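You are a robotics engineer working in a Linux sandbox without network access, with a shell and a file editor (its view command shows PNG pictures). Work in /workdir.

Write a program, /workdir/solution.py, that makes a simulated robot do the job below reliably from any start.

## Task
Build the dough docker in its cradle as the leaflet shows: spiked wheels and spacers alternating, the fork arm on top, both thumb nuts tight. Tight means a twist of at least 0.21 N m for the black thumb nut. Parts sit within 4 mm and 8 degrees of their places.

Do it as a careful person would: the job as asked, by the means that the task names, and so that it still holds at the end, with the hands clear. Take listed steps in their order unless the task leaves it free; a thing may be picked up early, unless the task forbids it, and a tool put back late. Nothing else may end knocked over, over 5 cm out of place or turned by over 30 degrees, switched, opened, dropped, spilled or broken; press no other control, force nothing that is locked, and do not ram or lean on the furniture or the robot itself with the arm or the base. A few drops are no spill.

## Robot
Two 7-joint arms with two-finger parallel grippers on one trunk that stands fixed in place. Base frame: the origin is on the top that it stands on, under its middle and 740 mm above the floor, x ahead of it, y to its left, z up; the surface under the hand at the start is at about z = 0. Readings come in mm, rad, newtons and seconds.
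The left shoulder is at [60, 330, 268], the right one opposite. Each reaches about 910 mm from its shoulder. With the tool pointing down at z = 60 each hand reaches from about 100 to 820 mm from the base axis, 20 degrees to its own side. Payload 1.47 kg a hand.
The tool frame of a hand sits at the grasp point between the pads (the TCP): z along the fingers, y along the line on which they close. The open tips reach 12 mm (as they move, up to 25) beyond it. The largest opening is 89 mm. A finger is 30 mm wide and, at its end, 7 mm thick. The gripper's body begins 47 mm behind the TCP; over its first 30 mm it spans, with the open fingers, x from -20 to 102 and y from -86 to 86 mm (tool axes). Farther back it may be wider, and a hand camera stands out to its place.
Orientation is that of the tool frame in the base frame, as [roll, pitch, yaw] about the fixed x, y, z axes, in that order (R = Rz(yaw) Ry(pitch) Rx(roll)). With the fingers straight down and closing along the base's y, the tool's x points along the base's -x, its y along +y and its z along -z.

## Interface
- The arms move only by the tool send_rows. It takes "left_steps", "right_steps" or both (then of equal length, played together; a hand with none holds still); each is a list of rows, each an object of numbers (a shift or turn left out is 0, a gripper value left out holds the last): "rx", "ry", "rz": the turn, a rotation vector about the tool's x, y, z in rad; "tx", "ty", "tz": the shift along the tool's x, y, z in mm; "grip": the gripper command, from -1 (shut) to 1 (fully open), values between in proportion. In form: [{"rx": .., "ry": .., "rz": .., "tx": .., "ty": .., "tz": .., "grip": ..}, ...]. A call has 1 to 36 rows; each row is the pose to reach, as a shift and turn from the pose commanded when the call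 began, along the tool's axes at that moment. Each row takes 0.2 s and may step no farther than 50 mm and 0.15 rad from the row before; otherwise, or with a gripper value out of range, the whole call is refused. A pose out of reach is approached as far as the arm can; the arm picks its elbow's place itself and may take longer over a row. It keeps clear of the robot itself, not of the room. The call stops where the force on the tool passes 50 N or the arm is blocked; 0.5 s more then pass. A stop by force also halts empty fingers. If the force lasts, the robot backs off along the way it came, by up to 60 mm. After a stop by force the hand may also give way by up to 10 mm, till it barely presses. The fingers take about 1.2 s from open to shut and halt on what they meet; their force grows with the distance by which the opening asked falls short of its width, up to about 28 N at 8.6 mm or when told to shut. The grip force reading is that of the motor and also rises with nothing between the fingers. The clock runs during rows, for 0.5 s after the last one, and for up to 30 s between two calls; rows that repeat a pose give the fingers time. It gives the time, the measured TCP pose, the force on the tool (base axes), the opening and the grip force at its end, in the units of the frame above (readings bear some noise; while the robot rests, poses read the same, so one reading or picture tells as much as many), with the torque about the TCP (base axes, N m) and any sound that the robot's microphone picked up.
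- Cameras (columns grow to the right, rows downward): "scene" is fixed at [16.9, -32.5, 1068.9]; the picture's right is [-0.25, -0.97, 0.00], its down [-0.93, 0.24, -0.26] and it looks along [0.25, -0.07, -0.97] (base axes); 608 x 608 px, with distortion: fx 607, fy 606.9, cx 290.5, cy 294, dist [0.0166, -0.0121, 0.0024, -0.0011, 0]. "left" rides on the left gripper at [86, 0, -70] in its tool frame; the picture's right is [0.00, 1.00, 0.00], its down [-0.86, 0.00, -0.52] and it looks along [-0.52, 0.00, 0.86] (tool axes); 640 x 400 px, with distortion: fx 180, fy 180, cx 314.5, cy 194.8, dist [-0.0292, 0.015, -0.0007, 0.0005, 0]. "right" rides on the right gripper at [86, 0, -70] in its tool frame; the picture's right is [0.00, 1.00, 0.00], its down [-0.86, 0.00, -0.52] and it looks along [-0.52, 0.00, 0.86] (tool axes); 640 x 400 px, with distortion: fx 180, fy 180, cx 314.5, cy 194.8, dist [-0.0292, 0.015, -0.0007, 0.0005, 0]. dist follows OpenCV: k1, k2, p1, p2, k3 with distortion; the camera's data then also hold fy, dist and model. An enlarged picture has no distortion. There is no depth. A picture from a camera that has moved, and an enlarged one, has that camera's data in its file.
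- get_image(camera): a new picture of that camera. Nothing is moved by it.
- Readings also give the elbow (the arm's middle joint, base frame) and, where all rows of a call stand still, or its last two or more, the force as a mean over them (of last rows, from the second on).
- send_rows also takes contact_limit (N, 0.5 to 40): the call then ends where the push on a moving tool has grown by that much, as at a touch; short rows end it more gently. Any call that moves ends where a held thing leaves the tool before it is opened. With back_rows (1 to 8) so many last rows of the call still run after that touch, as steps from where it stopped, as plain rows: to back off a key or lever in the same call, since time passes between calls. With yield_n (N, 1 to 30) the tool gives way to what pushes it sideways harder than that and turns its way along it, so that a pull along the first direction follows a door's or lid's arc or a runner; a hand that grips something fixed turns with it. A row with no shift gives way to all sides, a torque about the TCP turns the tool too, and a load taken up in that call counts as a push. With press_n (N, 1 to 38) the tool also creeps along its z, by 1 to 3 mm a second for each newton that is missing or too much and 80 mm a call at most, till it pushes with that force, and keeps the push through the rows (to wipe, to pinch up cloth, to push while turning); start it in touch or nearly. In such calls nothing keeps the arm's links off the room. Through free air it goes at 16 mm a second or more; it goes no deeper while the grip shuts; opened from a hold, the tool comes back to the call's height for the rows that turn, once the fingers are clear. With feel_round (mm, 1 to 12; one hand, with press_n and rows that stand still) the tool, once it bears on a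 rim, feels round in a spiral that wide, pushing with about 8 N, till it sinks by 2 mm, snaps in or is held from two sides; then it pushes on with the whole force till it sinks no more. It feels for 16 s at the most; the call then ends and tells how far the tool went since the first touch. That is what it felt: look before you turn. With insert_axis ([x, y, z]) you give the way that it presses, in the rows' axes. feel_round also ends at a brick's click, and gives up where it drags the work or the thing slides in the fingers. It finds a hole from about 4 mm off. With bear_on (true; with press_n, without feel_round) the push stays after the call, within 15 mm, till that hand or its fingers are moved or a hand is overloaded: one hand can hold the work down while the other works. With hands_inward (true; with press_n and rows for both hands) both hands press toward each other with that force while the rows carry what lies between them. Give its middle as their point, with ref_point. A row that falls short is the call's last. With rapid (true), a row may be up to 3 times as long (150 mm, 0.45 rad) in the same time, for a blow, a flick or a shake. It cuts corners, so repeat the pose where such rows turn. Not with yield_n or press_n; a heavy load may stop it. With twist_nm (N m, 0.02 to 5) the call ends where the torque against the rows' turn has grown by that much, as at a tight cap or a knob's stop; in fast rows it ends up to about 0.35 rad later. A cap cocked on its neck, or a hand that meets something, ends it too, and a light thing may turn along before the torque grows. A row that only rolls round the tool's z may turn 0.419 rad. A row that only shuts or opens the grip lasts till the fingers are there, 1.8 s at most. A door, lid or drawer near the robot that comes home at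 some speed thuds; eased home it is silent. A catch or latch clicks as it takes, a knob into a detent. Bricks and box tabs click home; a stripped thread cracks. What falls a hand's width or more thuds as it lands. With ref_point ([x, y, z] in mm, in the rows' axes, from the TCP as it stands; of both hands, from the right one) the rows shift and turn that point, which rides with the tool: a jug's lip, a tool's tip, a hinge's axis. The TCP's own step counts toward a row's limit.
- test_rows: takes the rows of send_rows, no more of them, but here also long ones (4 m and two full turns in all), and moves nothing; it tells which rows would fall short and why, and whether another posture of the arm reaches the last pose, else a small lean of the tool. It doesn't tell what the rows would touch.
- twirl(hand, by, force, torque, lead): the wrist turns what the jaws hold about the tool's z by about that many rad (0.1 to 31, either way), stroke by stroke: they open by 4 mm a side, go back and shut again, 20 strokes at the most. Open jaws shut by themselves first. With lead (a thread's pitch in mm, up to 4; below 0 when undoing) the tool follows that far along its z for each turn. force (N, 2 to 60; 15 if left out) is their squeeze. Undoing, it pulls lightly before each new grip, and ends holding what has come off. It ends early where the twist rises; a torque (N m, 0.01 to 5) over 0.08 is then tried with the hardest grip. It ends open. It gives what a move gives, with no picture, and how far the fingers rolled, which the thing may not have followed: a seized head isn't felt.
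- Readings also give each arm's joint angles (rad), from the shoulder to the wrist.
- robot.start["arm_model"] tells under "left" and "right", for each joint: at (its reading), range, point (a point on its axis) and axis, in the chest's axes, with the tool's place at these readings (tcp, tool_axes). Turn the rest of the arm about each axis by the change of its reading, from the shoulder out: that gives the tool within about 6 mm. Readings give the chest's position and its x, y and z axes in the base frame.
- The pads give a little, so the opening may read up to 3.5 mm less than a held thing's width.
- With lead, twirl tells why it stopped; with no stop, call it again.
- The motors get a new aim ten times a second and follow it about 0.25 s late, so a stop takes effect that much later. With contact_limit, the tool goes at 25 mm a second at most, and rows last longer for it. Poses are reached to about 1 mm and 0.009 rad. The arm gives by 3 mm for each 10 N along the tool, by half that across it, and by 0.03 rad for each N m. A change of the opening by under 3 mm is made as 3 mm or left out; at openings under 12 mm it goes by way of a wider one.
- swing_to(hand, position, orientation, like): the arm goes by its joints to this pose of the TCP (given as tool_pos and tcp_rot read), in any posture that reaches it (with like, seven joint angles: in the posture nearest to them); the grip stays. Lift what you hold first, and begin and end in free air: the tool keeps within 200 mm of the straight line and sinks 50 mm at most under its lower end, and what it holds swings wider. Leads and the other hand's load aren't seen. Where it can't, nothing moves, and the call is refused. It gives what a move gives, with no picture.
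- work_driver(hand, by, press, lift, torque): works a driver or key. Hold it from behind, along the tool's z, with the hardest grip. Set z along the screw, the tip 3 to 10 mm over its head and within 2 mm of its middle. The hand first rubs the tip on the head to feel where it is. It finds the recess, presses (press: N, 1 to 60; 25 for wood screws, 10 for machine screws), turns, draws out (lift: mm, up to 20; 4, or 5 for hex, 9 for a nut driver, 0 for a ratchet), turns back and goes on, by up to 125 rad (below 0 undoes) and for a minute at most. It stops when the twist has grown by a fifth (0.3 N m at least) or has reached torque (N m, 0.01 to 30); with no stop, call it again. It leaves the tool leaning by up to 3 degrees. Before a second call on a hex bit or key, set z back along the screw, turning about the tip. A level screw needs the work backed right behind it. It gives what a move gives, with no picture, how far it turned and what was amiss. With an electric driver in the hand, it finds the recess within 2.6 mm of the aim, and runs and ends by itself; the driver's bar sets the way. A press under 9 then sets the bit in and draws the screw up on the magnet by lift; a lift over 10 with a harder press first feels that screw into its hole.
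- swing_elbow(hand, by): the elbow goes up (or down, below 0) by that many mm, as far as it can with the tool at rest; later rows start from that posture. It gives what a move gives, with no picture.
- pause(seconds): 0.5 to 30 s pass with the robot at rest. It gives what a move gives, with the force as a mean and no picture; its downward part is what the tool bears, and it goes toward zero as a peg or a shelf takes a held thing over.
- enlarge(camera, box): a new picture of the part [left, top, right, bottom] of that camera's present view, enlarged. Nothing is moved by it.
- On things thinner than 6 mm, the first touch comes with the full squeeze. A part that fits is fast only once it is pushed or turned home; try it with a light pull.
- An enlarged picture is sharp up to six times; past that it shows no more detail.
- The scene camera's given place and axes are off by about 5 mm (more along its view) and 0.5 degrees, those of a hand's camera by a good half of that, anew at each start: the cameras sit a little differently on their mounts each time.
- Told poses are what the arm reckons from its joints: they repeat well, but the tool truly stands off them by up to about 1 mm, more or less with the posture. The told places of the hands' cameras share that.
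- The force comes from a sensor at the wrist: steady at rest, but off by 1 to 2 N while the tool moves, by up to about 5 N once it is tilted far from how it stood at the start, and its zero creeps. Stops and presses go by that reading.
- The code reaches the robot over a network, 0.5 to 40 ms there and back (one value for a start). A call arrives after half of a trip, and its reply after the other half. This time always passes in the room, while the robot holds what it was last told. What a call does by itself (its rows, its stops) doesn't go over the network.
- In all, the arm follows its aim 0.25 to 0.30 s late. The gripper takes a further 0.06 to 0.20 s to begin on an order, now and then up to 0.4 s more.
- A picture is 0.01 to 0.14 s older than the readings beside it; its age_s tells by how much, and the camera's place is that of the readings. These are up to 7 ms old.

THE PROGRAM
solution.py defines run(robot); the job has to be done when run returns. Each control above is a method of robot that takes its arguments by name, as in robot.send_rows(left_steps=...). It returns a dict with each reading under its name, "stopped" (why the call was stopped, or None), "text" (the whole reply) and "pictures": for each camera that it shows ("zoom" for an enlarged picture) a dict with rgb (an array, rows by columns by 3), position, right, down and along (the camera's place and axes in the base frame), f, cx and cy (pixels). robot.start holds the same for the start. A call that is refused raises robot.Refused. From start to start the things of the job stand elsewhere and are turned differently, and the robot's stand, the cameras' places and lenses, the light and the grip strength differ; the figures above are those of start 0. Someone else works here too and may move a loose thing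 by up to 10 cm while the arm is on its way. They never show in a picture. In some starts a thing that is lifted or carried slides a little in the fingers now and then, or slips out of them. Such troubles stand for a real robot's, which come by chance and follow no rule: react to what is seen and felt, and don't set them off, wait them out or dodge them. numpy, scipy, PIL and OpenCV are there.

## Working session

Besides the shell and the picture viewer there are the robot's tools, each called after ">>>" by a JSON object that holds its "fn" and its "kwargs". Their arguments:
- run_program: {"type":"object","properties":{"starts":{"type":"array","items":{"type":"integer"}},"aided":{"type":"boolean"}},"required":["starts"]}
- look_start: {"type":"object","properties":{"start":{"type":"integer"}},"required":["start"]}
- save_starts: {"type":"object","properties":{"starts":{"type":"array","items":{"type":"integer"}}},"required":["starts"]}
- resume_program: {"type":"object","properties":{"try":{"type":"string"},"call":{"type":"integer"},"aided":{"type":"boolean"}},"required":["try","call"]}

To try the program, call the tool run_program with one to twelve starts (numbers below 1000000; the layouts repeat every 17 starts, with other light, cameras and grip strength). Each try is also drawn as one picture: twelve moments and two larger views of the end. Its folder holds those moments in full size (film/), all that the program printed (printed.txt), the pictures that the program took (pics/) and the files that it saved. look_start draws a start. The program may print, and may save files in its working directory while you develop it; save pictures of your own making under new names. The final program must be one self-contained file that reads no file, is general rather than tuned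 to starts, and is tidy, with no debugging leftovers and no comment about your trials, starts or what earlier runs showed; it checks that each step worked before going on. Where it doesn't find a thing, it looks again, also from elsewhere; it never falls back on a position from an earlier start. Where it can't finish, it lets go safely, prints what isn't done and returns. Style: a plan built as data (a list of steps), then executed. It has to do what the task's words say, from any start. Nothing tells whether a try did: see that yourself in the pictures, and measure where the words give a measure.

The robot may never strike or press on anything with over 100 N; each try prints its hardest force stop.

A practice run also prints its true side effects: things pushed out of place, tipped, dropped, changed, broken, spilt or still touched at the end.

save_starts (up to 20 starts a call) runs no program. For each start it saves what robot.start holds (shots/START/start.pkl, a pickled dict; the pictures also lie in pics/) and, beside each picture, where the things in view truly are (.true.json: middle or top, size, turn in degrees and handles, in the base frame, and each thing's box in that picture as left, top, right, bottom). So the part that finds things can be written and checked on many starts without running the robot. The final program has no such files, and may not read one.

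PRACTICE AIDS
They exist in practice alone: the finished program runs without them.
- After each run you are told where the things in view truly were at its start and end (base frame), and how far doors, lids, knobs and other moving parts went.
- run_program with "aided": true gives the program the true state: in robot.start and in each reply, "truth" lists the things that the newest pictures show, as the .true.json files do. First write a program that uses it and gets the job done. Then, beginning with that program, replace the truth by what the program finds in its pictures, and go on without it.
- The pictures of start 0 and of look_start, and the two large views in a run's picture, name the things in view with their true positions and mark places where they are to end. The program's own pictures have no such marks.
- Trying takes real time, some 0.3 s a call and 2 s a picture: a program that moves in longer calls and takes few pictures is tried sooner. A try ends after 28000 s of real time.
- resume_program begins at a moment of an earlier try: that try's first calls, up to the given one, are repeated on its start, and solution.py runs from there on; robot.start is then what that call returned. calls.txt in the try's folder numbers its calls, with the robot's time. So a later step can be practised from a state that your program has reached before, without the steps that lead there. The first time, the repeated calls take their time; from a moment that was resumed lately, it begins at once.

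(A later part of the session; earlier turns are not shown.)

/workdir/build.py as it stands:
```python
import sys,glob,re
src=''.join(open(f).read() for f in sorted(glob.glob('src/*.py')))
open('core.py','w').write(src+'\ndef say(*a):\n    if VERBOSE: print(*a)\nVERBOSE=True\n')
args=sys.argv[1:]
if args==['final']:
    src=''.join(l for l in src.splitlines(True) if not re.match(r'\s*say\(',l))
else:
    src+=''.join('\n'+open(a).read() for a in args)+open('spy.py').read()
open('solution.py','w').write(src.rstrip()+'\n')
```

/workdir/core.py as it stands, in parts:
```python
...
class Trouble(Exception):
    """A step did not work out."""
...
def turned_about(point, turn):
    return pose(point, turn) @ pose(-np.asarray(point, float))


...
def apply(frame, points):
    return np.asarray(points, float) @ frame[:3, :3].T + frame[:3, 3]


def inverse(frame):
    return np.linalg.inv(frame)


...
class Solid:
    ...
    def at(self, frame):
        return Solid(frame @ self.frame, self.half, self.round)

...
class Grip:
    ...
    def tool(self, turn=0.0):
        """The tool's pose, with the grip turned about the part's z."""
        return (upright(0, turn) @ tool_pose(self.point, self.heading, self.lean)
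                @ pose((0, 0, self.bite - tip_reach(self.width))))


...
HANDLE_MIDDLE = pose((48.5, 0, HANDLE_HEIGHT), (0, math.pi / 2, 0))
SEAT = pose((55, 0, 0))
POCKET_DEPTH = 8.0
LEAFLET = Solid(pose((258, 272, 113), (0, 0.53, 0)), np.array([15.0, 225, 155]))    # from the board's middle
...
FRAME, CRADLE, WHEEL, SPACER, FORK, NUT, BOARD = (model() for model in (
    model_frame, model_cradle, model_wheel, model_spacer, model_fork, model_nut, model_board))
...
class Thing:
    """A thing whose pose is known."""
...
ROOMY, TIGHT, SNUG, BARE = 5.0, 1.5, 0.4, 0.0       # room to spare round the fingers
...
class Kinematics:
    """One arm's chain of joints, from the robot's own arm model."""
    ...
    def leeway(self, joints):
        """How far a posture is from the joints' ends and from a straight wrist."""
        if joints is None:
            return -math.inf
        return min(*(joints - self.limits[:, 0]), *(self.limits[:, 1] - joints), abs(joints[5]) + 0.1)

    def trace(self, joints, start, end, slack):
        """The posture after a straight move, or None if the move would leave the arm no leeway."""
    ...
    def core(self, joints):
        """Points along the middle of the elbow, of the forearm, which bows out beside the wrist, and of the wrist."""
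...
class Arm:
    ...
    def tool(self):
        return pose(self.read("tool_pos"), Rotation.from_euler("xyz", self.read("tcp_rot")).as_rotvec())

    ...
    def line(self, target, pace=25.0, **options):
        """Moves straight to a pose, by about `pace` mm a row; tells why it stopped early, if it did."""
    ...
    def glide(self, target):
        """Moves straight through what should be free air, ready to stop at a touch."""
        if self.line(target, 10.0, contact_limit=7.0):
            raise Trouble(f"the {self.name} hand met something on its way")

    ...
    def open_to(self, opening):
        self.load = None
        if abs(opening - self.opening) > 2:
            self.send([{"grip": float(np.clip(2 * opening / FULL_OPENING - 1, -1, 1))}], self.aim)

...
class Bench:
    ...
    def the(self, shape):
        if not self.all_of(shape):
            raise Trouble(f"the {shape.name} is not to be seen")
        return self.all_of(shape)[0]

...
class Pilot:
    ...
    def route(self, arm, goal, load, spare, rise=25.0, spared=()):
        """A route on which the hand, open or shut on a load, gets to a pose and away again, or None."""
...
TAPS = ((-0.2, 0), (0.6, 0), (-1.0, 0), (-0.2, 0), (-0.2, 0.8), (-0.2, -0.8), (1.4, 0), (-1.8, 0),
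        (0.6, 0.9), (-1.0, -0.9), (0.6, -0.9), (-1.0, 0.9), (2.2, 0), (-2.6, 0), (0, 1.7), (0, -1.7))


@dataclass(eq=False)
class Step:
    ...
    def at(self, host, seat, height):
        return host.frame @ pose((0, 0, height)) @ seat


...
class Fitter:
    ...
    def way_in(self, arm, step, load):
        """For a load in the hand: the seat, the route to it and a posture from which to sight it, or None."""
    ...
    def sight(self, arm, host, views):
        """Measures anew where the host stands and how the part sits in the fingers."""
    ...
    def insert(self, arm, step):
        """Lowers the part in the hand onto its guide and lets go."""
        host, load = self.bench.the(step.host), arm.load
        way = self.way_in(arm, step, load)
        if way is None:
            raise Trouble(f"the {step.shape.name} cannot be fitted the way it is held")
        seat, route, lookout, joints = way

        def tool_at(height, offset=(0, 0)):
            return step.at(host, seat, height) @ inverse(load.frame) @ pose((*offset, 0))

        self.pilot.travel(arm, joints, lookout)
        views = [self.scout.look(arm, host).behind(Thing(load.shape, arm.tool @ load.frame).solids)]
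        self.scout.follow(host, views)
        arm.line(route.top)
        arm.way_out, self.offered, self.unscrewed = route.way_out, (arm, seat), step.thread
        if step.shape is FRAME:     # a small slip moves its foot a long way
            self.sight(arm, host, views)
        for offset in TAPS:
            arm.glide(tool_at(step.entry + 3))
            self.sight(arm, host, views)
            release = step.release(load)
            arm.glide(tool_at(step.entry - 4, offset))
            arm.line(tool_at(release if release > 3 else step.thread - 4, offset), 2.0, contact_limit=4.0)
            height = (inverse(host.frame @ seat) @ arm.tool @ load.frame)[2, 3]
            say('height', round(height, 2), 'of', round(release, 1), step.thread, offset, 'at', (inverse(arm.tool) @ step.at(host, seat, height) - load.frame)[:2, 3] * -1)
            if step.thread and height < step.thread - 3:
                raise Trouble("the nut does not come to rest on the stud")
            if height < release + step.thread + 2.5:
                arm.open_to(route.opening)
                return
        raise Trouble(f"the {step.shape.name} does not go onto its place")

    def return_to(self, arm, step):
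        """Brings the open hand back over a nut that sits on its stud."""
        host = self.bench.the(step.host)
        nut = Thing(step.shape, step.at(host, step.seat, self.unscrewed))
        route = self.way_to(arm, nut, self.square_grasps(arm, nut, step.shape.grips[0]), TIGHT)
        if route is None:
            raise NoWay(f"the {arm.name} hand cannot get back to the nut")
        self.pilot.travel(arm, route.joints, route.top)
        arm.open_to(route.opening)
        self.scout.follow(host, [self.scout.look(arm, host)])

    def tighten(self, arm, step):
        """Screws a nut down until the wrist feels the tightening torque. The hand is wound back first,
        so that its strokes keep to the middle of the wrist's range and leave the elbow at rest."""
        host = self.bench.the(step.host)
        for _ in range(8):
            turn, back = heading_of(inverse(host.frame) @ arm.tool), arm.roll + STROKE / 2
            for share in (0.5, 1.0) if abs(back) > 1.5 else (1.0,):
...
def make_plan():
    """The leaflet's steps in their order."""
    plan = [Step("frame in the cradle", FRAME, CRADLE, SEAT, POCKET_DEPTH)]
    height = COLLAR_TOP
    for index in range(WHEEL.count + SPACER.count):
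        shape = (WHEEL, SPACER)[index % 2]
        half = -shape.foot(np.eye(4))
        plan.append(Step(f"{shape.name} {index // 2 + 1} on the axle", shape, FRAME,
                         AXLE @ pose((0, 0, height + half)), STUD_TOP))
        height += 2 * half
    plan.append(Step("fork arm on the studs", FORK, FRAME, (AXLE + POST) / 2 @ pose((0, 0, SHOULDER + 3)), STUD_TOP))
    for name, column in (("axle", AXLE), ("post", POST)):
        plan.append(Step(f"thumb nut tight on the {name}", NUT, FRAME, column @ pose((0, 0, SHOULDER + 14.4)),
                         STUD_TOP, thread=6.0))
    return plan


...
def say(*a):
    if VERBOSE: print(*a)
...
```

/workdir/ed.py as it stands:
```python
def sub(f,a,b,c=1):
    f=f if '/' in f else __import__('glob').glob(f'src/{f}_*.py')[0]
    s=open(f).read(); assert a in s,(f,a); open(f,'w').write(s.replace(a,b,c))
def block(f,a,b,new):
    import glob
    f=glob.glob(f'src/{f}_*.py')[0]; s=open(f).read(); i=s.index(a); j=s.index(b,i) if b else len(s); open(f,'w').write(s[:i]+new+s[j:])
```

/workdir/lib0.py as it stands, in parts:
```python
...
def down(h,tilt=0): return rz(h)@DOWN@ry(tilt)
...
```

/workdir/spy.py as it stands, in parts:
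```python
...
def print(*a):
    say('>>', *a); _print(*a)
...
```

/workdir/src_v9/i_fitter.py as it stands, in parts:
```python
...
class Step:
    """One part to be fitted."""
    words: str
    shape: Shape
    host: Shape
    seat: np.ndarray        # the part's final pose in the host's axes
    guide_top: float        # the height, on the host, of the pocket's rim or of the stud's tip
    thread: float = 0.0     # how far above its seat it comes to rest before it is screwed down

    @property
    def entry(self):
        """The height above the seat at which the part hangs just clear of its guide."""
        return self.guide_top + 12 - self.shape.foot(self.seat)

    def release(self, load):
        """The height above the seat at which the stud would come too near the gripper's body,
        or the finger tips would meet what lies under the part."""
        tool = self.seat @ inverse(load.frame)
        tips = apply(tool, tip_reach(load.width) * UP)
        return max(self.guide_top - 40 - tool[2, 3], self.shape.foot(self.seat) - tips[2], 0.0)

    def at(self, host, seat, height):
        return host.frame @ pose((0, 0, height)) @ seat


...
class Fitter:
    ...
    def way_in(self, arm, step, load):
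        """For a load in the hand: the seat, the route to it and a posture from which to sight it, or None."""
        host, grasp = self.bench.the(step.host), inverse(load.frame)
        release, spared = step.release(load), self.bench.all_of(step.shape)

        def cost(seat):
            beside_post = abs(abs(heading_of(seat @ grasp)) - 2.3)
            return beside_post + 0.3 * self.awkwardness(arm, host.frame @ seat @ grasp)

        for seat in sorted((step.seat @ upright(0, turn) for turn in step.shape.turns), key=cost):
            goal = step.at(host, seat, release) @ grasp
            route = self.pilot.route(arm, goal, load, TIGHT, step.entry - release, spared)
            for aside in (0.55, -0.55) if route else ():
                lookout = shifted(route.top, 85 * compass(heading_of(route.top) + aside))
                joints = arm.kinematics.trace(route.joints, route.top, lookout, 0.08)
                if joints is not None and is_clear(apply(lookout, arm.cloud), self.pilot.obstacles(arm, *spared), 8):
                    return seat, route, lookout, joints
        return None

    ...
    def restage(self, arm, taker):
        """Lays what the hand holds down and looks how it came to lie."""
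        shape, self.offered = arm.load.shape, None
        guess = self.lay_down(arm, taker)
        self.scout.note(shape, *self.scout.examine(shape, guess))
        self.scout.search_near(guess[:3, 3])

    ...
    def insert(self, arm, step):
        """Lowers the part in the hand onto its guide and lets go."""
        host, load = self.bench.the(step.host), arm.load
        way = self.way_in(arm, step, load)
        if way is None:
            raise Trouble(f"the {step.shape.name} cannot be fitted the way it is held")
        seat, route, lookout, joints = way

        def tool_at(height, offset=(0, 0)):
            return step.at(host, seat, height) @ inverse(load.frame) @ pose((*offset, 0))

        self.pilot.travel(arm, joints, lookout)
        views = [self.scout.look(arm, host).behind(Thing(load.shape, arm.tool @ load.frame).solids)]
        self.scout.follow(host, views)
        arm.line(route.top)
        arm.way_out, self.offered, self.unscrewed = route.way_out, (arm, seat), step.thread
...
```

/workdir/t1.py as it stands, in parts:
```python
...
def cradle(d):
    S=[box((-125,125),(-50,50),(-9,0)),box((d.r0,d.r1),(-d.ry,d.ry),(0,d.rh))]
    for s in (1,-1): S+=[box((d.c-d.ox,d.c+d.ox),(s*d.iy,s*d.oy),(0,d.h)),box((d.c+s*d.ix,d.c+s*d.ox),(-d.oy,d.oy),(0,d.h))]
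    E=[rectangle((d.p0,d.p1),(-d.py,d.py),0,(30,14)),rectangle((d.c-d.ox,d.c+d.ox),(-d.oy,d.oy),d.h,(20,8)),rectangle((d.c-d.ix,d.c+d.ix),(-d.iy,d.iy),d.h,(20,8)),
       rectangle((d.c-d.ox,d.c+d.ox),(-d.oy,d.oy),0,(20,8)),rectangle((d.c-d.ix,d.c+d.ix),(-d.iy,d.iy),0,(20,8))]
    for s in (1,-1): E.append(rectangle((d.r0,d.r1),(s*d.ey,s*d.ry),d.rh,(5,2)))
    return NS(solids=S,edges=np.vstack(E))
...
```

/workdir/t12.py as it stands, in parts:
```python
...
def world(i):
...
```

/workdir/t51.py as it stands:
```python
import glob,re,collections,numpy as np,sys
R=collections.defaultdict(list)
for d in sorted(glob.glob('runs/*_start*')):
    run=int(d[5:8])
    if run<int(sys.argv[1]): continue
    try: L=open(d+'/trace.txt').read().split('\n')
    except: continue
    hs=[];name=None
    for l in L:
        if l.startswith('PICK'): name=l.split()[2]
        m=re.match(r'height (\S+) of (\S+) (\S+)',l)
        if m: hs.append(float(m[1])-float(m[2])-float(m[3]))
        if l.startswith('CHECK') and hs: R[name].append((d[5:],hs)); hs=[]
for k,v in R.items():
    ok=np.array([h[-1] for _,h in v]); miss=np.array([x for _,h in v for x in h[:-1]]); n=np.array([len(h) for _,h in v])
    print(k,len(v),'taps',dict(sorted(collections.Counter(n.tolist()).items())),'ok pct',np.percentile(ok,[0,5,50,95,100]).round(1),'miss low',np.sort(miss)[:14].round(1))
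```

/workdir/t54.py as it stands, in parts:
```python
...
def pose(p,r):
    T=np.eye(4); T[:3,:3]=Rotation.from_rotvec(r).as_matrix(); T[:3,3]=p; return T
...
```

```bash
cd /workdir && sleep 120; cat /tmp/bash_jobs.1000/e0fe182dcedf/stdout | tail -22 | cut -c1-250; ls /tmp/bash_jobs.1000/e0fe182dcedf; for d in runs/034_* runs/035_*; do echo "$d: $(grep -c '>>' $d/trace.txt) $(grep '>>' $d/trace.txt | cut -c1-120 | sed 's/>> Trouble with the//' | tr '\n' '|' | cut -c1-420)"; done | head -12
```

```text
def sub(f,a,b,c=1):
    f=f if '/' in f else __import__('glob').glob(f'src/{f}_*.py')[0]
    s=open(f).read(); assert a in s,(f,a); open(f,'w').write(s.replace(a,b,c))
def block(f,a,b,new):
    import glob
    f=glob.glob(f'src/{f}_*.py')[0]; s=open(f).read(); i=s.index(a); j=s.index(b,i) if b else len(s); open(f,'w').write(s[:i]+new+s[j:])
pid
rc
stderr
stdout
waiter
runs/034_start12: 5  frame in the cradle: the frame slipped out of the fingers (dev).| frame in the cradle: neither hand can get hold of the frame.| frame in the cradle: neither hand can get hold of the frame.| frame in the cradle: neither hand can get hold of the frame.|>> Not done: frame in the cradle.|
runs/034_start13: 5  frame in the cradle: the frame slipped out of the fingers (dev).| frame in the cradle: neither hand can get hold of the frame.| frame in the cradle: neither hand can get hold of the frame.| frame in the cradle: neither hand can get hold of the frame.|>> Not done: frame in the cradle.|
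runs/034_start14: 2  frame in the cradle: the frame slipped out of the fingers (dev).|>> The dough docker is built.|
runs/034_start2: 2  frame in the cradle: the frame slipped out of the fingers (dev).|>> The dough docker is built.|
runs/034_start3: 5  frame in the cradle: the frame slipped out of the fingers (dev).| frame in the cradle: neither hand can reach the frame's place.| frame in the cradle: neither hand can reach the frame's place.| frame in the cradle: neither hand can reach the frame's place.|>> Not done: frame in the cradle.|
runs/034_start31: 5  frame in the cradle: the frame slipped out of the fingers (dev).| frame in the cradle: the cradle is no longer where it was.| frame in the cradle: the cradle is no longer where it was.| frame in the cradle: the cradle is no longer where it was.|>> Not done: frame in the cradle.|
runs/034_start4: 5  frame in the cradle: the frame slipped out of the fingers (dev).| frame in the cradle: neither hand can get hold of the frame.| frame in the cradle: neither hand can get hold of the frame.| frame in the cradle: neither hand can get hold of the frame.|>> Not done: frame in the cradle.|
runs/034_start5: 2  frame in the cradle: the frame slipped out of the fingers (dev).|>> The dough docker is built.|
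runs/034_start8: 5  frame in the cradle: the frame slipped out of the fingers (dev).| frame in the cradle: neither hand can reach the frame's place.| frame in the cradle: neither hand can reach the frame's place.| frame in the cradle: neither hand can reach the frame's place.|>> Not done: frame in the cradle.|
runs/034_start9: 5  frame in the cradle: the frame slipped out of the fingers (dev).| frame in the cradle: neither hand can get hold of the frame.| frame in the cradle: neither hand can get hold of the frame.| frame in the cradle: neither hand can get hold of the frame.|>> Not done: frame in the cradle.|
runs/035_start12: 20  spiked wheel 1 on the axle: the spiked wheel slipped out of the fingers (dev).| spacer 1 on the axle: the fingers shut to 0 mm, which is not the spacer.| spacer 1 on the axle: the spacer slipped out of the fingers (dev).| spiked wheel 2 on the axle: the spiked wheel slipped out of the fingers (dev).| spacer 2 on the axle: the spacer slipped out of the fingers (dev).| spiked wheel 3 on the axle: the spiked wheel slip
runs/035_start13: 18  spiked wheel 1 on the axle: the spiked wheel slipped out of the fingers (dev).| spacer 1 on the axle: the spacer slipped out of the fingers (dev).| spiked wheel 2 on the axle: the spiked wheel slipped out of the fingers (dev).| spacer 2 on the axle: the spacer slipped out of the fingers (dev).| spiked wheel 3 on the axle: the spiked wheel slipped out of the fingers (dev).| spacer 3 on the axle: the spacer slipped ou
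```

```bash
cd /workdir
cat > e_tmp.py <<'EOF'
from ed import *
sub('c','''SEAT = pose((55, 0, 0))
''','''TOE, HEEL = (-100, 0, 0), (-10, 0, 0)       # the ends of the frame's foot
SEAT = pose((55, 0, 0))
''')
sub('i','''        (0.6, 0.9), (-1.0, -0.9), (0.6, -0.9), (-1.0, 0.9), (2.2, 0), (-2.6, 0), (0, 1.7), (0, -1.7))
''','''        (0.6, 0.9), (-1.0, -0.9), (0.6, -0.9), (-1.0, 0.9), (2.2, 0), (-2.6, 0), (0, 1.7), (0, -1.7))
# The frame's way into its pocket: how far its toe stands toward the handle and above the floor, and how it dips.
TOE_FIRST = ((4.0, 14.0, 0.1), (4.0, 4.5, 0.1), (-1.3, 4.5, 0.1), (-1.0, 4.0, 0.0), (0.5, -4.0, 0.0))
''')
block('i','''        if step.shape is FRAME:     # a small slip moves its foot a long way
''','''    def return_to(''','''        if step.shape is FRAME:     # a small slip moves its foot a long way
            self.sight(arm, host, views)
        for offset in TAPS:
            arm.glide(step.at(host, seat, step.entry + 3) @ inverse(load.frame))
            self.sight(arm, host, views)
            if (self.slip_in(arm, host, views, offset[0]) if step.shape is FRAME
                    else self.slip_on(arm, step, host, seat, offset)):
                arm.open_to(route.opening)
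                return
        raise Trouble(f"the {step.shape.name} does not go onto its place")

    def slip_in(self, arm, cradle, views, aside):
        """Tries the frame in its pocket: the toe goes in first and feels for the wall, then the heel comes down.
        Tells whether both are in."""
        for inward, height, dip in TOE_FIRST:
            frame = cradle.frame @ pose((inward, aside, height)) @ SEAT @ turned_about(TOE, (0, -dip, 0))
            arm.line(frame @ inverse(arm.load.frame), 2.0, contact_limit=4.0)
        self.sight(arm, cradle, views)
        foot = apply(inverse(cradle.frame) @ arm.tool @ arm.load.frame, (TOE, HEEL))
        say('foot', foot.ravel(), aside)
        return foot[:, 2].max() < 0.6 * POCKET_DEPTH

    def slip_on(self, arm, step, host, seat, offset):
        """Tries a part on its stud; tells whether it got far enough down to be let go."""
        grasp, release = inverse(arm.load.frame) @ pose((*offset, 0)), step.release(arm.load)
        arm.glide(step.at(host, seat, step.entry - 4) @ grasp)
        arm.line(step.at(host, seat, release if release > 3 else step.thread - 4) @ grasp, 2.0, contact_limit=4.0)
        height = (inverse(host.frame @ seat) @ arm.tool @ arm.load.frame)[2, 3]
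        say('height', round(height, 2), 'of', round(release, 1), step.thread, offset, 'at', (inverse(arm.tool) @ step.at(host, seat, height) - arm.load.frame)[:2, 3] * -1)
        if step.thread and height < step.thread - 3:
            raise Trouble("the nut does not come to rest on the stud")
        return height < release + step.thread + 2.5

''')
sub('i','''        seat, route, lookout, joints = way

        def tool_at(height, offset=(0, 0)):
            return step.at(host, seat, height) @ inverse(load.frame) @ pose((*offset, 0))

''','''        seat, route, lookout, joints = way
''')
EOF
python3 e_tmp.py && python3 build.py && cat > t55.py <<'EOF'
# can the arms follow the toe-first way in every layout?
from t12 import *
for i in range(17):
    bench,pilot,f=world(i); step=make_plan()[0]; out=[]; H=bench.the(CRADLE).frame
    for k,g in enumerate(FRAME.grips):
        for a in bench.arms:
            load=Thing(FRAME,inverse(g.tool()),g.width); w=f.way_in(a,step,load)
            if not w: continue
            r=w[1]; j=r.joints; T=r.top; lee=9
            for fr in [H@pose((0,0,23))@SEAT]+[H@pose((x,0,z))@SEAT@turned_about(TOE,(0,-d,0)) for x,z,d in TOE_FIRST]:
                T2=fr@g.tool(); j=a.kinematics.trace(j,T,T2,.04) if j is not None else None; T=T2; lee=min(lee,a.kinematics.leeway(j))
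            out.append('%s%d:%.2f'%(a.name[0],k,lee))
    print(i,*out,flush=True)
EOF
OMP_NUM_THREADS=1 timeout 550 python3 t55.py
```

```text
0 r0:0.36 l0:1.03 r1:0.58 l1:1.05 r2:0.38 l2:0.87 r3:0.36 l3:1.03 r4:0.55 r5:0.29 l5:0.16 r6:0.65 r7:0.36 l7:0.41
1 r0:0.31 l0:0.82 r1:0.37 l1:0.65 r2:0.28 r3:0.48 l3:0.44 r4:1.14 l4:0.67 r5:0.75 r6:1.18 l6:0.77 r7:0.79
2 r0:0.10 r1:0.23 l1:0.63 r3:0.32 l3:0.71 r4:0.40 l4:0.48 r5:0.99 r7:1.11
3 r0:0.45 l0:1.06 r1:0.33 l1:0.99 r2:0.45 l2:0.91 r3:0.46 l3:1.01 r4:0.67 r5:0.27 l5:0.64 r6:0.78 r7:0.31 l7:0.48
4 r0:0.54 r1:0.45 r2:0.47 r3:0.42 r5:1.20 l5:1.20 r7:1.13 l7:1.15
5 r0:0.47 l0:-inf r1:0.44 l1:0.51 r2:0.37 l2:-inf r3:0.38 l3:0.72 r4:1.06 l4:0.43
6 r0:0.45 l0:0.60 r1:0.40 l1:0.82 r2:0.35 l2:0.61 r3:0.34 l3:0.72 r4:1.00 r6:1.15
7 r0:0.40 r1:0.41 r3:0.44 r4:0.66 r5:0.62 l5:0.39 r6:0.75 r7:0.70 l7:0.36
8 r0:0.16 r1:0.17 r2:0.15 r3:0.18 r5:0.93 l5:0.49 r7:1.08
9 r0:0.40 l0:0.46 r1:0.52 l1:0.60 r2:0.35 l2:0.40 r3:0.62 l3:0.70 r4:0.20 l4:1.05 r5:1.16 l5:0.25 r6:0.17 l6:0.85 r7:0.99 l7:0.20
10 r0:0.52 l0:0.27 r1:0.48 l1:0.46 r2:0.54 l2:0.32 r3:0.46 l3:0.67 r4:1.18 l4:1.17 r6:0.99 l6:1.16
11 r0:0.44 l0:0.61 r1:0.52 l1:0.74 r2:0.37 l2:0.55 r3:0.55 l3:0.85 r4:0.24 r5:0.99 l5:0.30 r6:0.26 r7:1.12 l7:0.49
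12 r1:0.10 l1:0.84 r3:0.14 l3:0.89 r4:0.82 l4:0.51 r5:0.20 r6:0.94 l6:0.68 r7:0.23
13 r0:0.24 l0:0.35 r1:0.19 l1:0.56 r3:0.22 l3:0.75 r4:0.93 l4:1.04 r6:1.08 l6:1.14
14 r0:0.59 l0:-inf r1:0.66 l1:0.43 r2:0.48 l2:-inf r3:0.61 l3:0.65 r4:1.07 l4:0.97 r5:0.16
15 r0:0.41 l0:0.52 r1:0.44 l1:0.73 r3:0.47 l3:0.82 r4:0.70 r5:0.72 l5:0.10 r6:0.78 r7:0.80 l7:0.38
16 r0:0.43 r1:0.27 r2:0.39 r3:0.35 r4:0.33 r5:0.69 l5:0.40 r6:0.39 r7:0.80 l7:0.59
```

```bash
cd /workdir && cat > e_tmp.py <<'EOF'
from ed import *
sub('i','''# The frame's way into its pocket: how far its toe stands toward the handle and above the floor, and how it dips.
TOE_FIRST = ((4.0, 14.0, 0.1), (4.0, 4.5, 0.1), (-1.3, 4.5, 0.1), (-1.0, 4.0, 0.0), (0.5, -4.0, 0.0))
''','')
sub('i','''    thread: float = 0.0     # how far above its seat it comes to rest before it is screwed down
''','''    thread: float = 0.0     # how far above its seat it comes to rest before it is screwed down
    lead_in: list = ()      # poses, in the seat's axes, through which it is led if not straight down
''')
sub('j','''    plan = [Step("frame in the cradle", FRAME, CRADLE, SEAT, POCKET_DEPTH)]
''','''    toe_first = [pose((back, 0, height)) @ turned_about(TOE, (0, -dip, 0)) for back, height, dip in
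                 ((4, 14, 0.1), (4, 4.5, 0.1), (-1.3, 4.5, 0.1), (-1, 4, 0), (0.5, -4, 0))]
    plan = [Step("frame in the cradle", FRAME, CRADLE, SEAT, POCKET_DEPTH, lead_in=toe_first)]
''')
sub('i','''            route = self.pilot.route(arm, goal, load, TIGHT, step.entry - release, spared)
            for aside in (0.55, -0.55) if route else ():
''','''            route = self.pilot.route(arm, goal, load, TIGHT, step.entry - release, spared)
            if route is None or any(arm.kinematics.trace(route.joints, route.top, host.frame @ seat @ lead @ grasp,
                                                         0.08) is None for lead in step.lead_in):
                continue
            for aside in (0.55, -0.55):
''')
sub('i','''        if way is None:
            raise Trouble(f"the {step.shape.name} cannot be fitted the way it is held")
''','''        if way is None:
            self.restage(arm, arm)
            raise Trouble(f"the {step.shape.name} could not be fitted the way it was held")
''')
block('i','''            if (self.slip_in(arm, host, views, offset[0])''','''        self.sight(arm, cradle, views)''','''            if (self.slip_in(arm, step, host, views, offset[0]) if step.lead_in
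                    else self.slip_on(arm, step, host, seat, offset)):
                arm.open_to(route.opening)
                return
        raise Trouble(f"the {step.shape.name} does not go onto its place")

    def slip_in(self, arm, step, cradle, views, aside):
        """Tries the frame in its pocket: the toe goes in first and feels for the wall, then the heel comes down.
        Tells whether both are in."""
        for lead in step.lead_in:
            arm.line(cradle.frame @ step.seat @ pose((0, aside, 0)) @ lead @ inverse(arm.load.frame), 2.0,
                     contact_limit=4.0)
''')
EOF
python3 e_tmp.py && cat > e12.py <<'EOF'

# ======== dev: only the frame
_plan = make_plan
def make_plan(): return _plan()[:1]
EOF
python3 build.py e12.py && sed -n '/def insert/,/def return_to/p' src/i_fitter.py
```

```text
    def insert(self, arm, step):
        """Lowers the part in the hand onto its guide and lets go."""
        host, load = self.bench.the(step.host), arm.load
        way = self.way_in(arm, step, load)
        if way is None:
            self.restage(arm, arm)
            raise Trouble(f"the {step.shape.name} could not be fitted the way it was held")
        seat, route, lookout, joints = way
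        self.pilot.travel(arm, joints, lookout)
        views = [self.scout.look(arm, host).behind(Thing(load.shape, arm.tool @ load.frame).solids)]
        self.scout.follow(host, views)
        arm.line(route.top)
        arm.way_out, self.offered, self.unscrewed = route.way_out, (arm, seat), step.thread
        if step.shape is FRAME:     # a small slip moves its foot a long way
            self.sight(arm, host, views)
        for offset in TAPS:
            arm.glide(step.at(host, seat, step.entry + 3) @ inverse(load.frame))
            self.sight(arm, host, views)
            if (self.slip_in(arm, step, host, views, offset[0]) if step.lead_in
                    else self.slip_on(arm, step, host, seat, offset)):
                arm.open_to(route.opening)
                return
        raise Trouble(f"the {step.shape.name} does not go onto its place")

    def slip_in(self, arm, step, cradle, views, aside):
        """Tries the frame in its pocket: the toe goes in first and feels for the wall, then the heel comes down.
        Tells whether both are in."""
        for lead in step.lead_in:
            arm.line(cradle.frame @ step.seat @ pose((0, aside, 0)) @ lead @ inverse(arm.load.frame), 2.0,
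                     contact_limit=4.0)
        self.sight(arm, cradle, views)
        foot = apply(inverse(cradle.frame) @ arm.tool @ arm.load.frame, (TOE, HEEL))
        say('foot', foot.ravel(), aside)
        return foot[:, 2].max() < 0.6 * POCKET_DEPTH

    def slip_on(self, arm, step, host, seat, offset):
        """Tries a part on its stud; tells whether it got far enough down to be let go."""
        grasp, release = inverse(arm.load.frame) @ pose((*offset, 0)), step.release(arm.load)
        arm.glide(step.at(host, seat, step.entry - 4) @ grasp)
        arm.line(step.at(host, seat, release if release > 3 else step.thread - 4) @ grasp, 2.0, contact_limit=4.0)
        height = (inverse(host.frame @ seat) @ arm.tool @ arm.load.frame)[2, 3]
        say('height', round(height, 2), 'of', round(release, 1), step.thread, offset, 'at', (inverse(arm.tool) @ step.at(host, seat, height) - arm.load.frame)[:2, 3] * -1)
        if step.thread and height < step.thread - 3:
            raise Trouble("the nut does not come to rest on the stud")
        return height < release + step.thread + 2.5

    def return_to(self, arm, step):
```

```bash
cd /workdir && for d in runs/032_* runs/035_* runs/036_*; do echo -n "${d#runs/}:$(awk '/PICK .* frame/{p=1} p{print} /CHECK frame/{exit}' $d/trace.txt | grep -c height) "; done
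```

```text
032_start51:5 032_start52:2 032_start54:1 032_start55:1 032_start56:0 032_start57:1 032_start59:1 032_start62:1 032_start63:1 032_start64:1 032_start65:0 032_start67:1 035_start12:10 035_start13:1 035_start14:1 035_start2:10 035_start3:1 035_start4:1 035_start5:2 035_start8:1 036_start102:1 036_start103:1 036_start104:1 036_start105:1 036_start108:46 036_start109:1 036_start111:2 036_start112:1 036_start113:1 036_start116:1 036_start117:1 036_start118:1 
```

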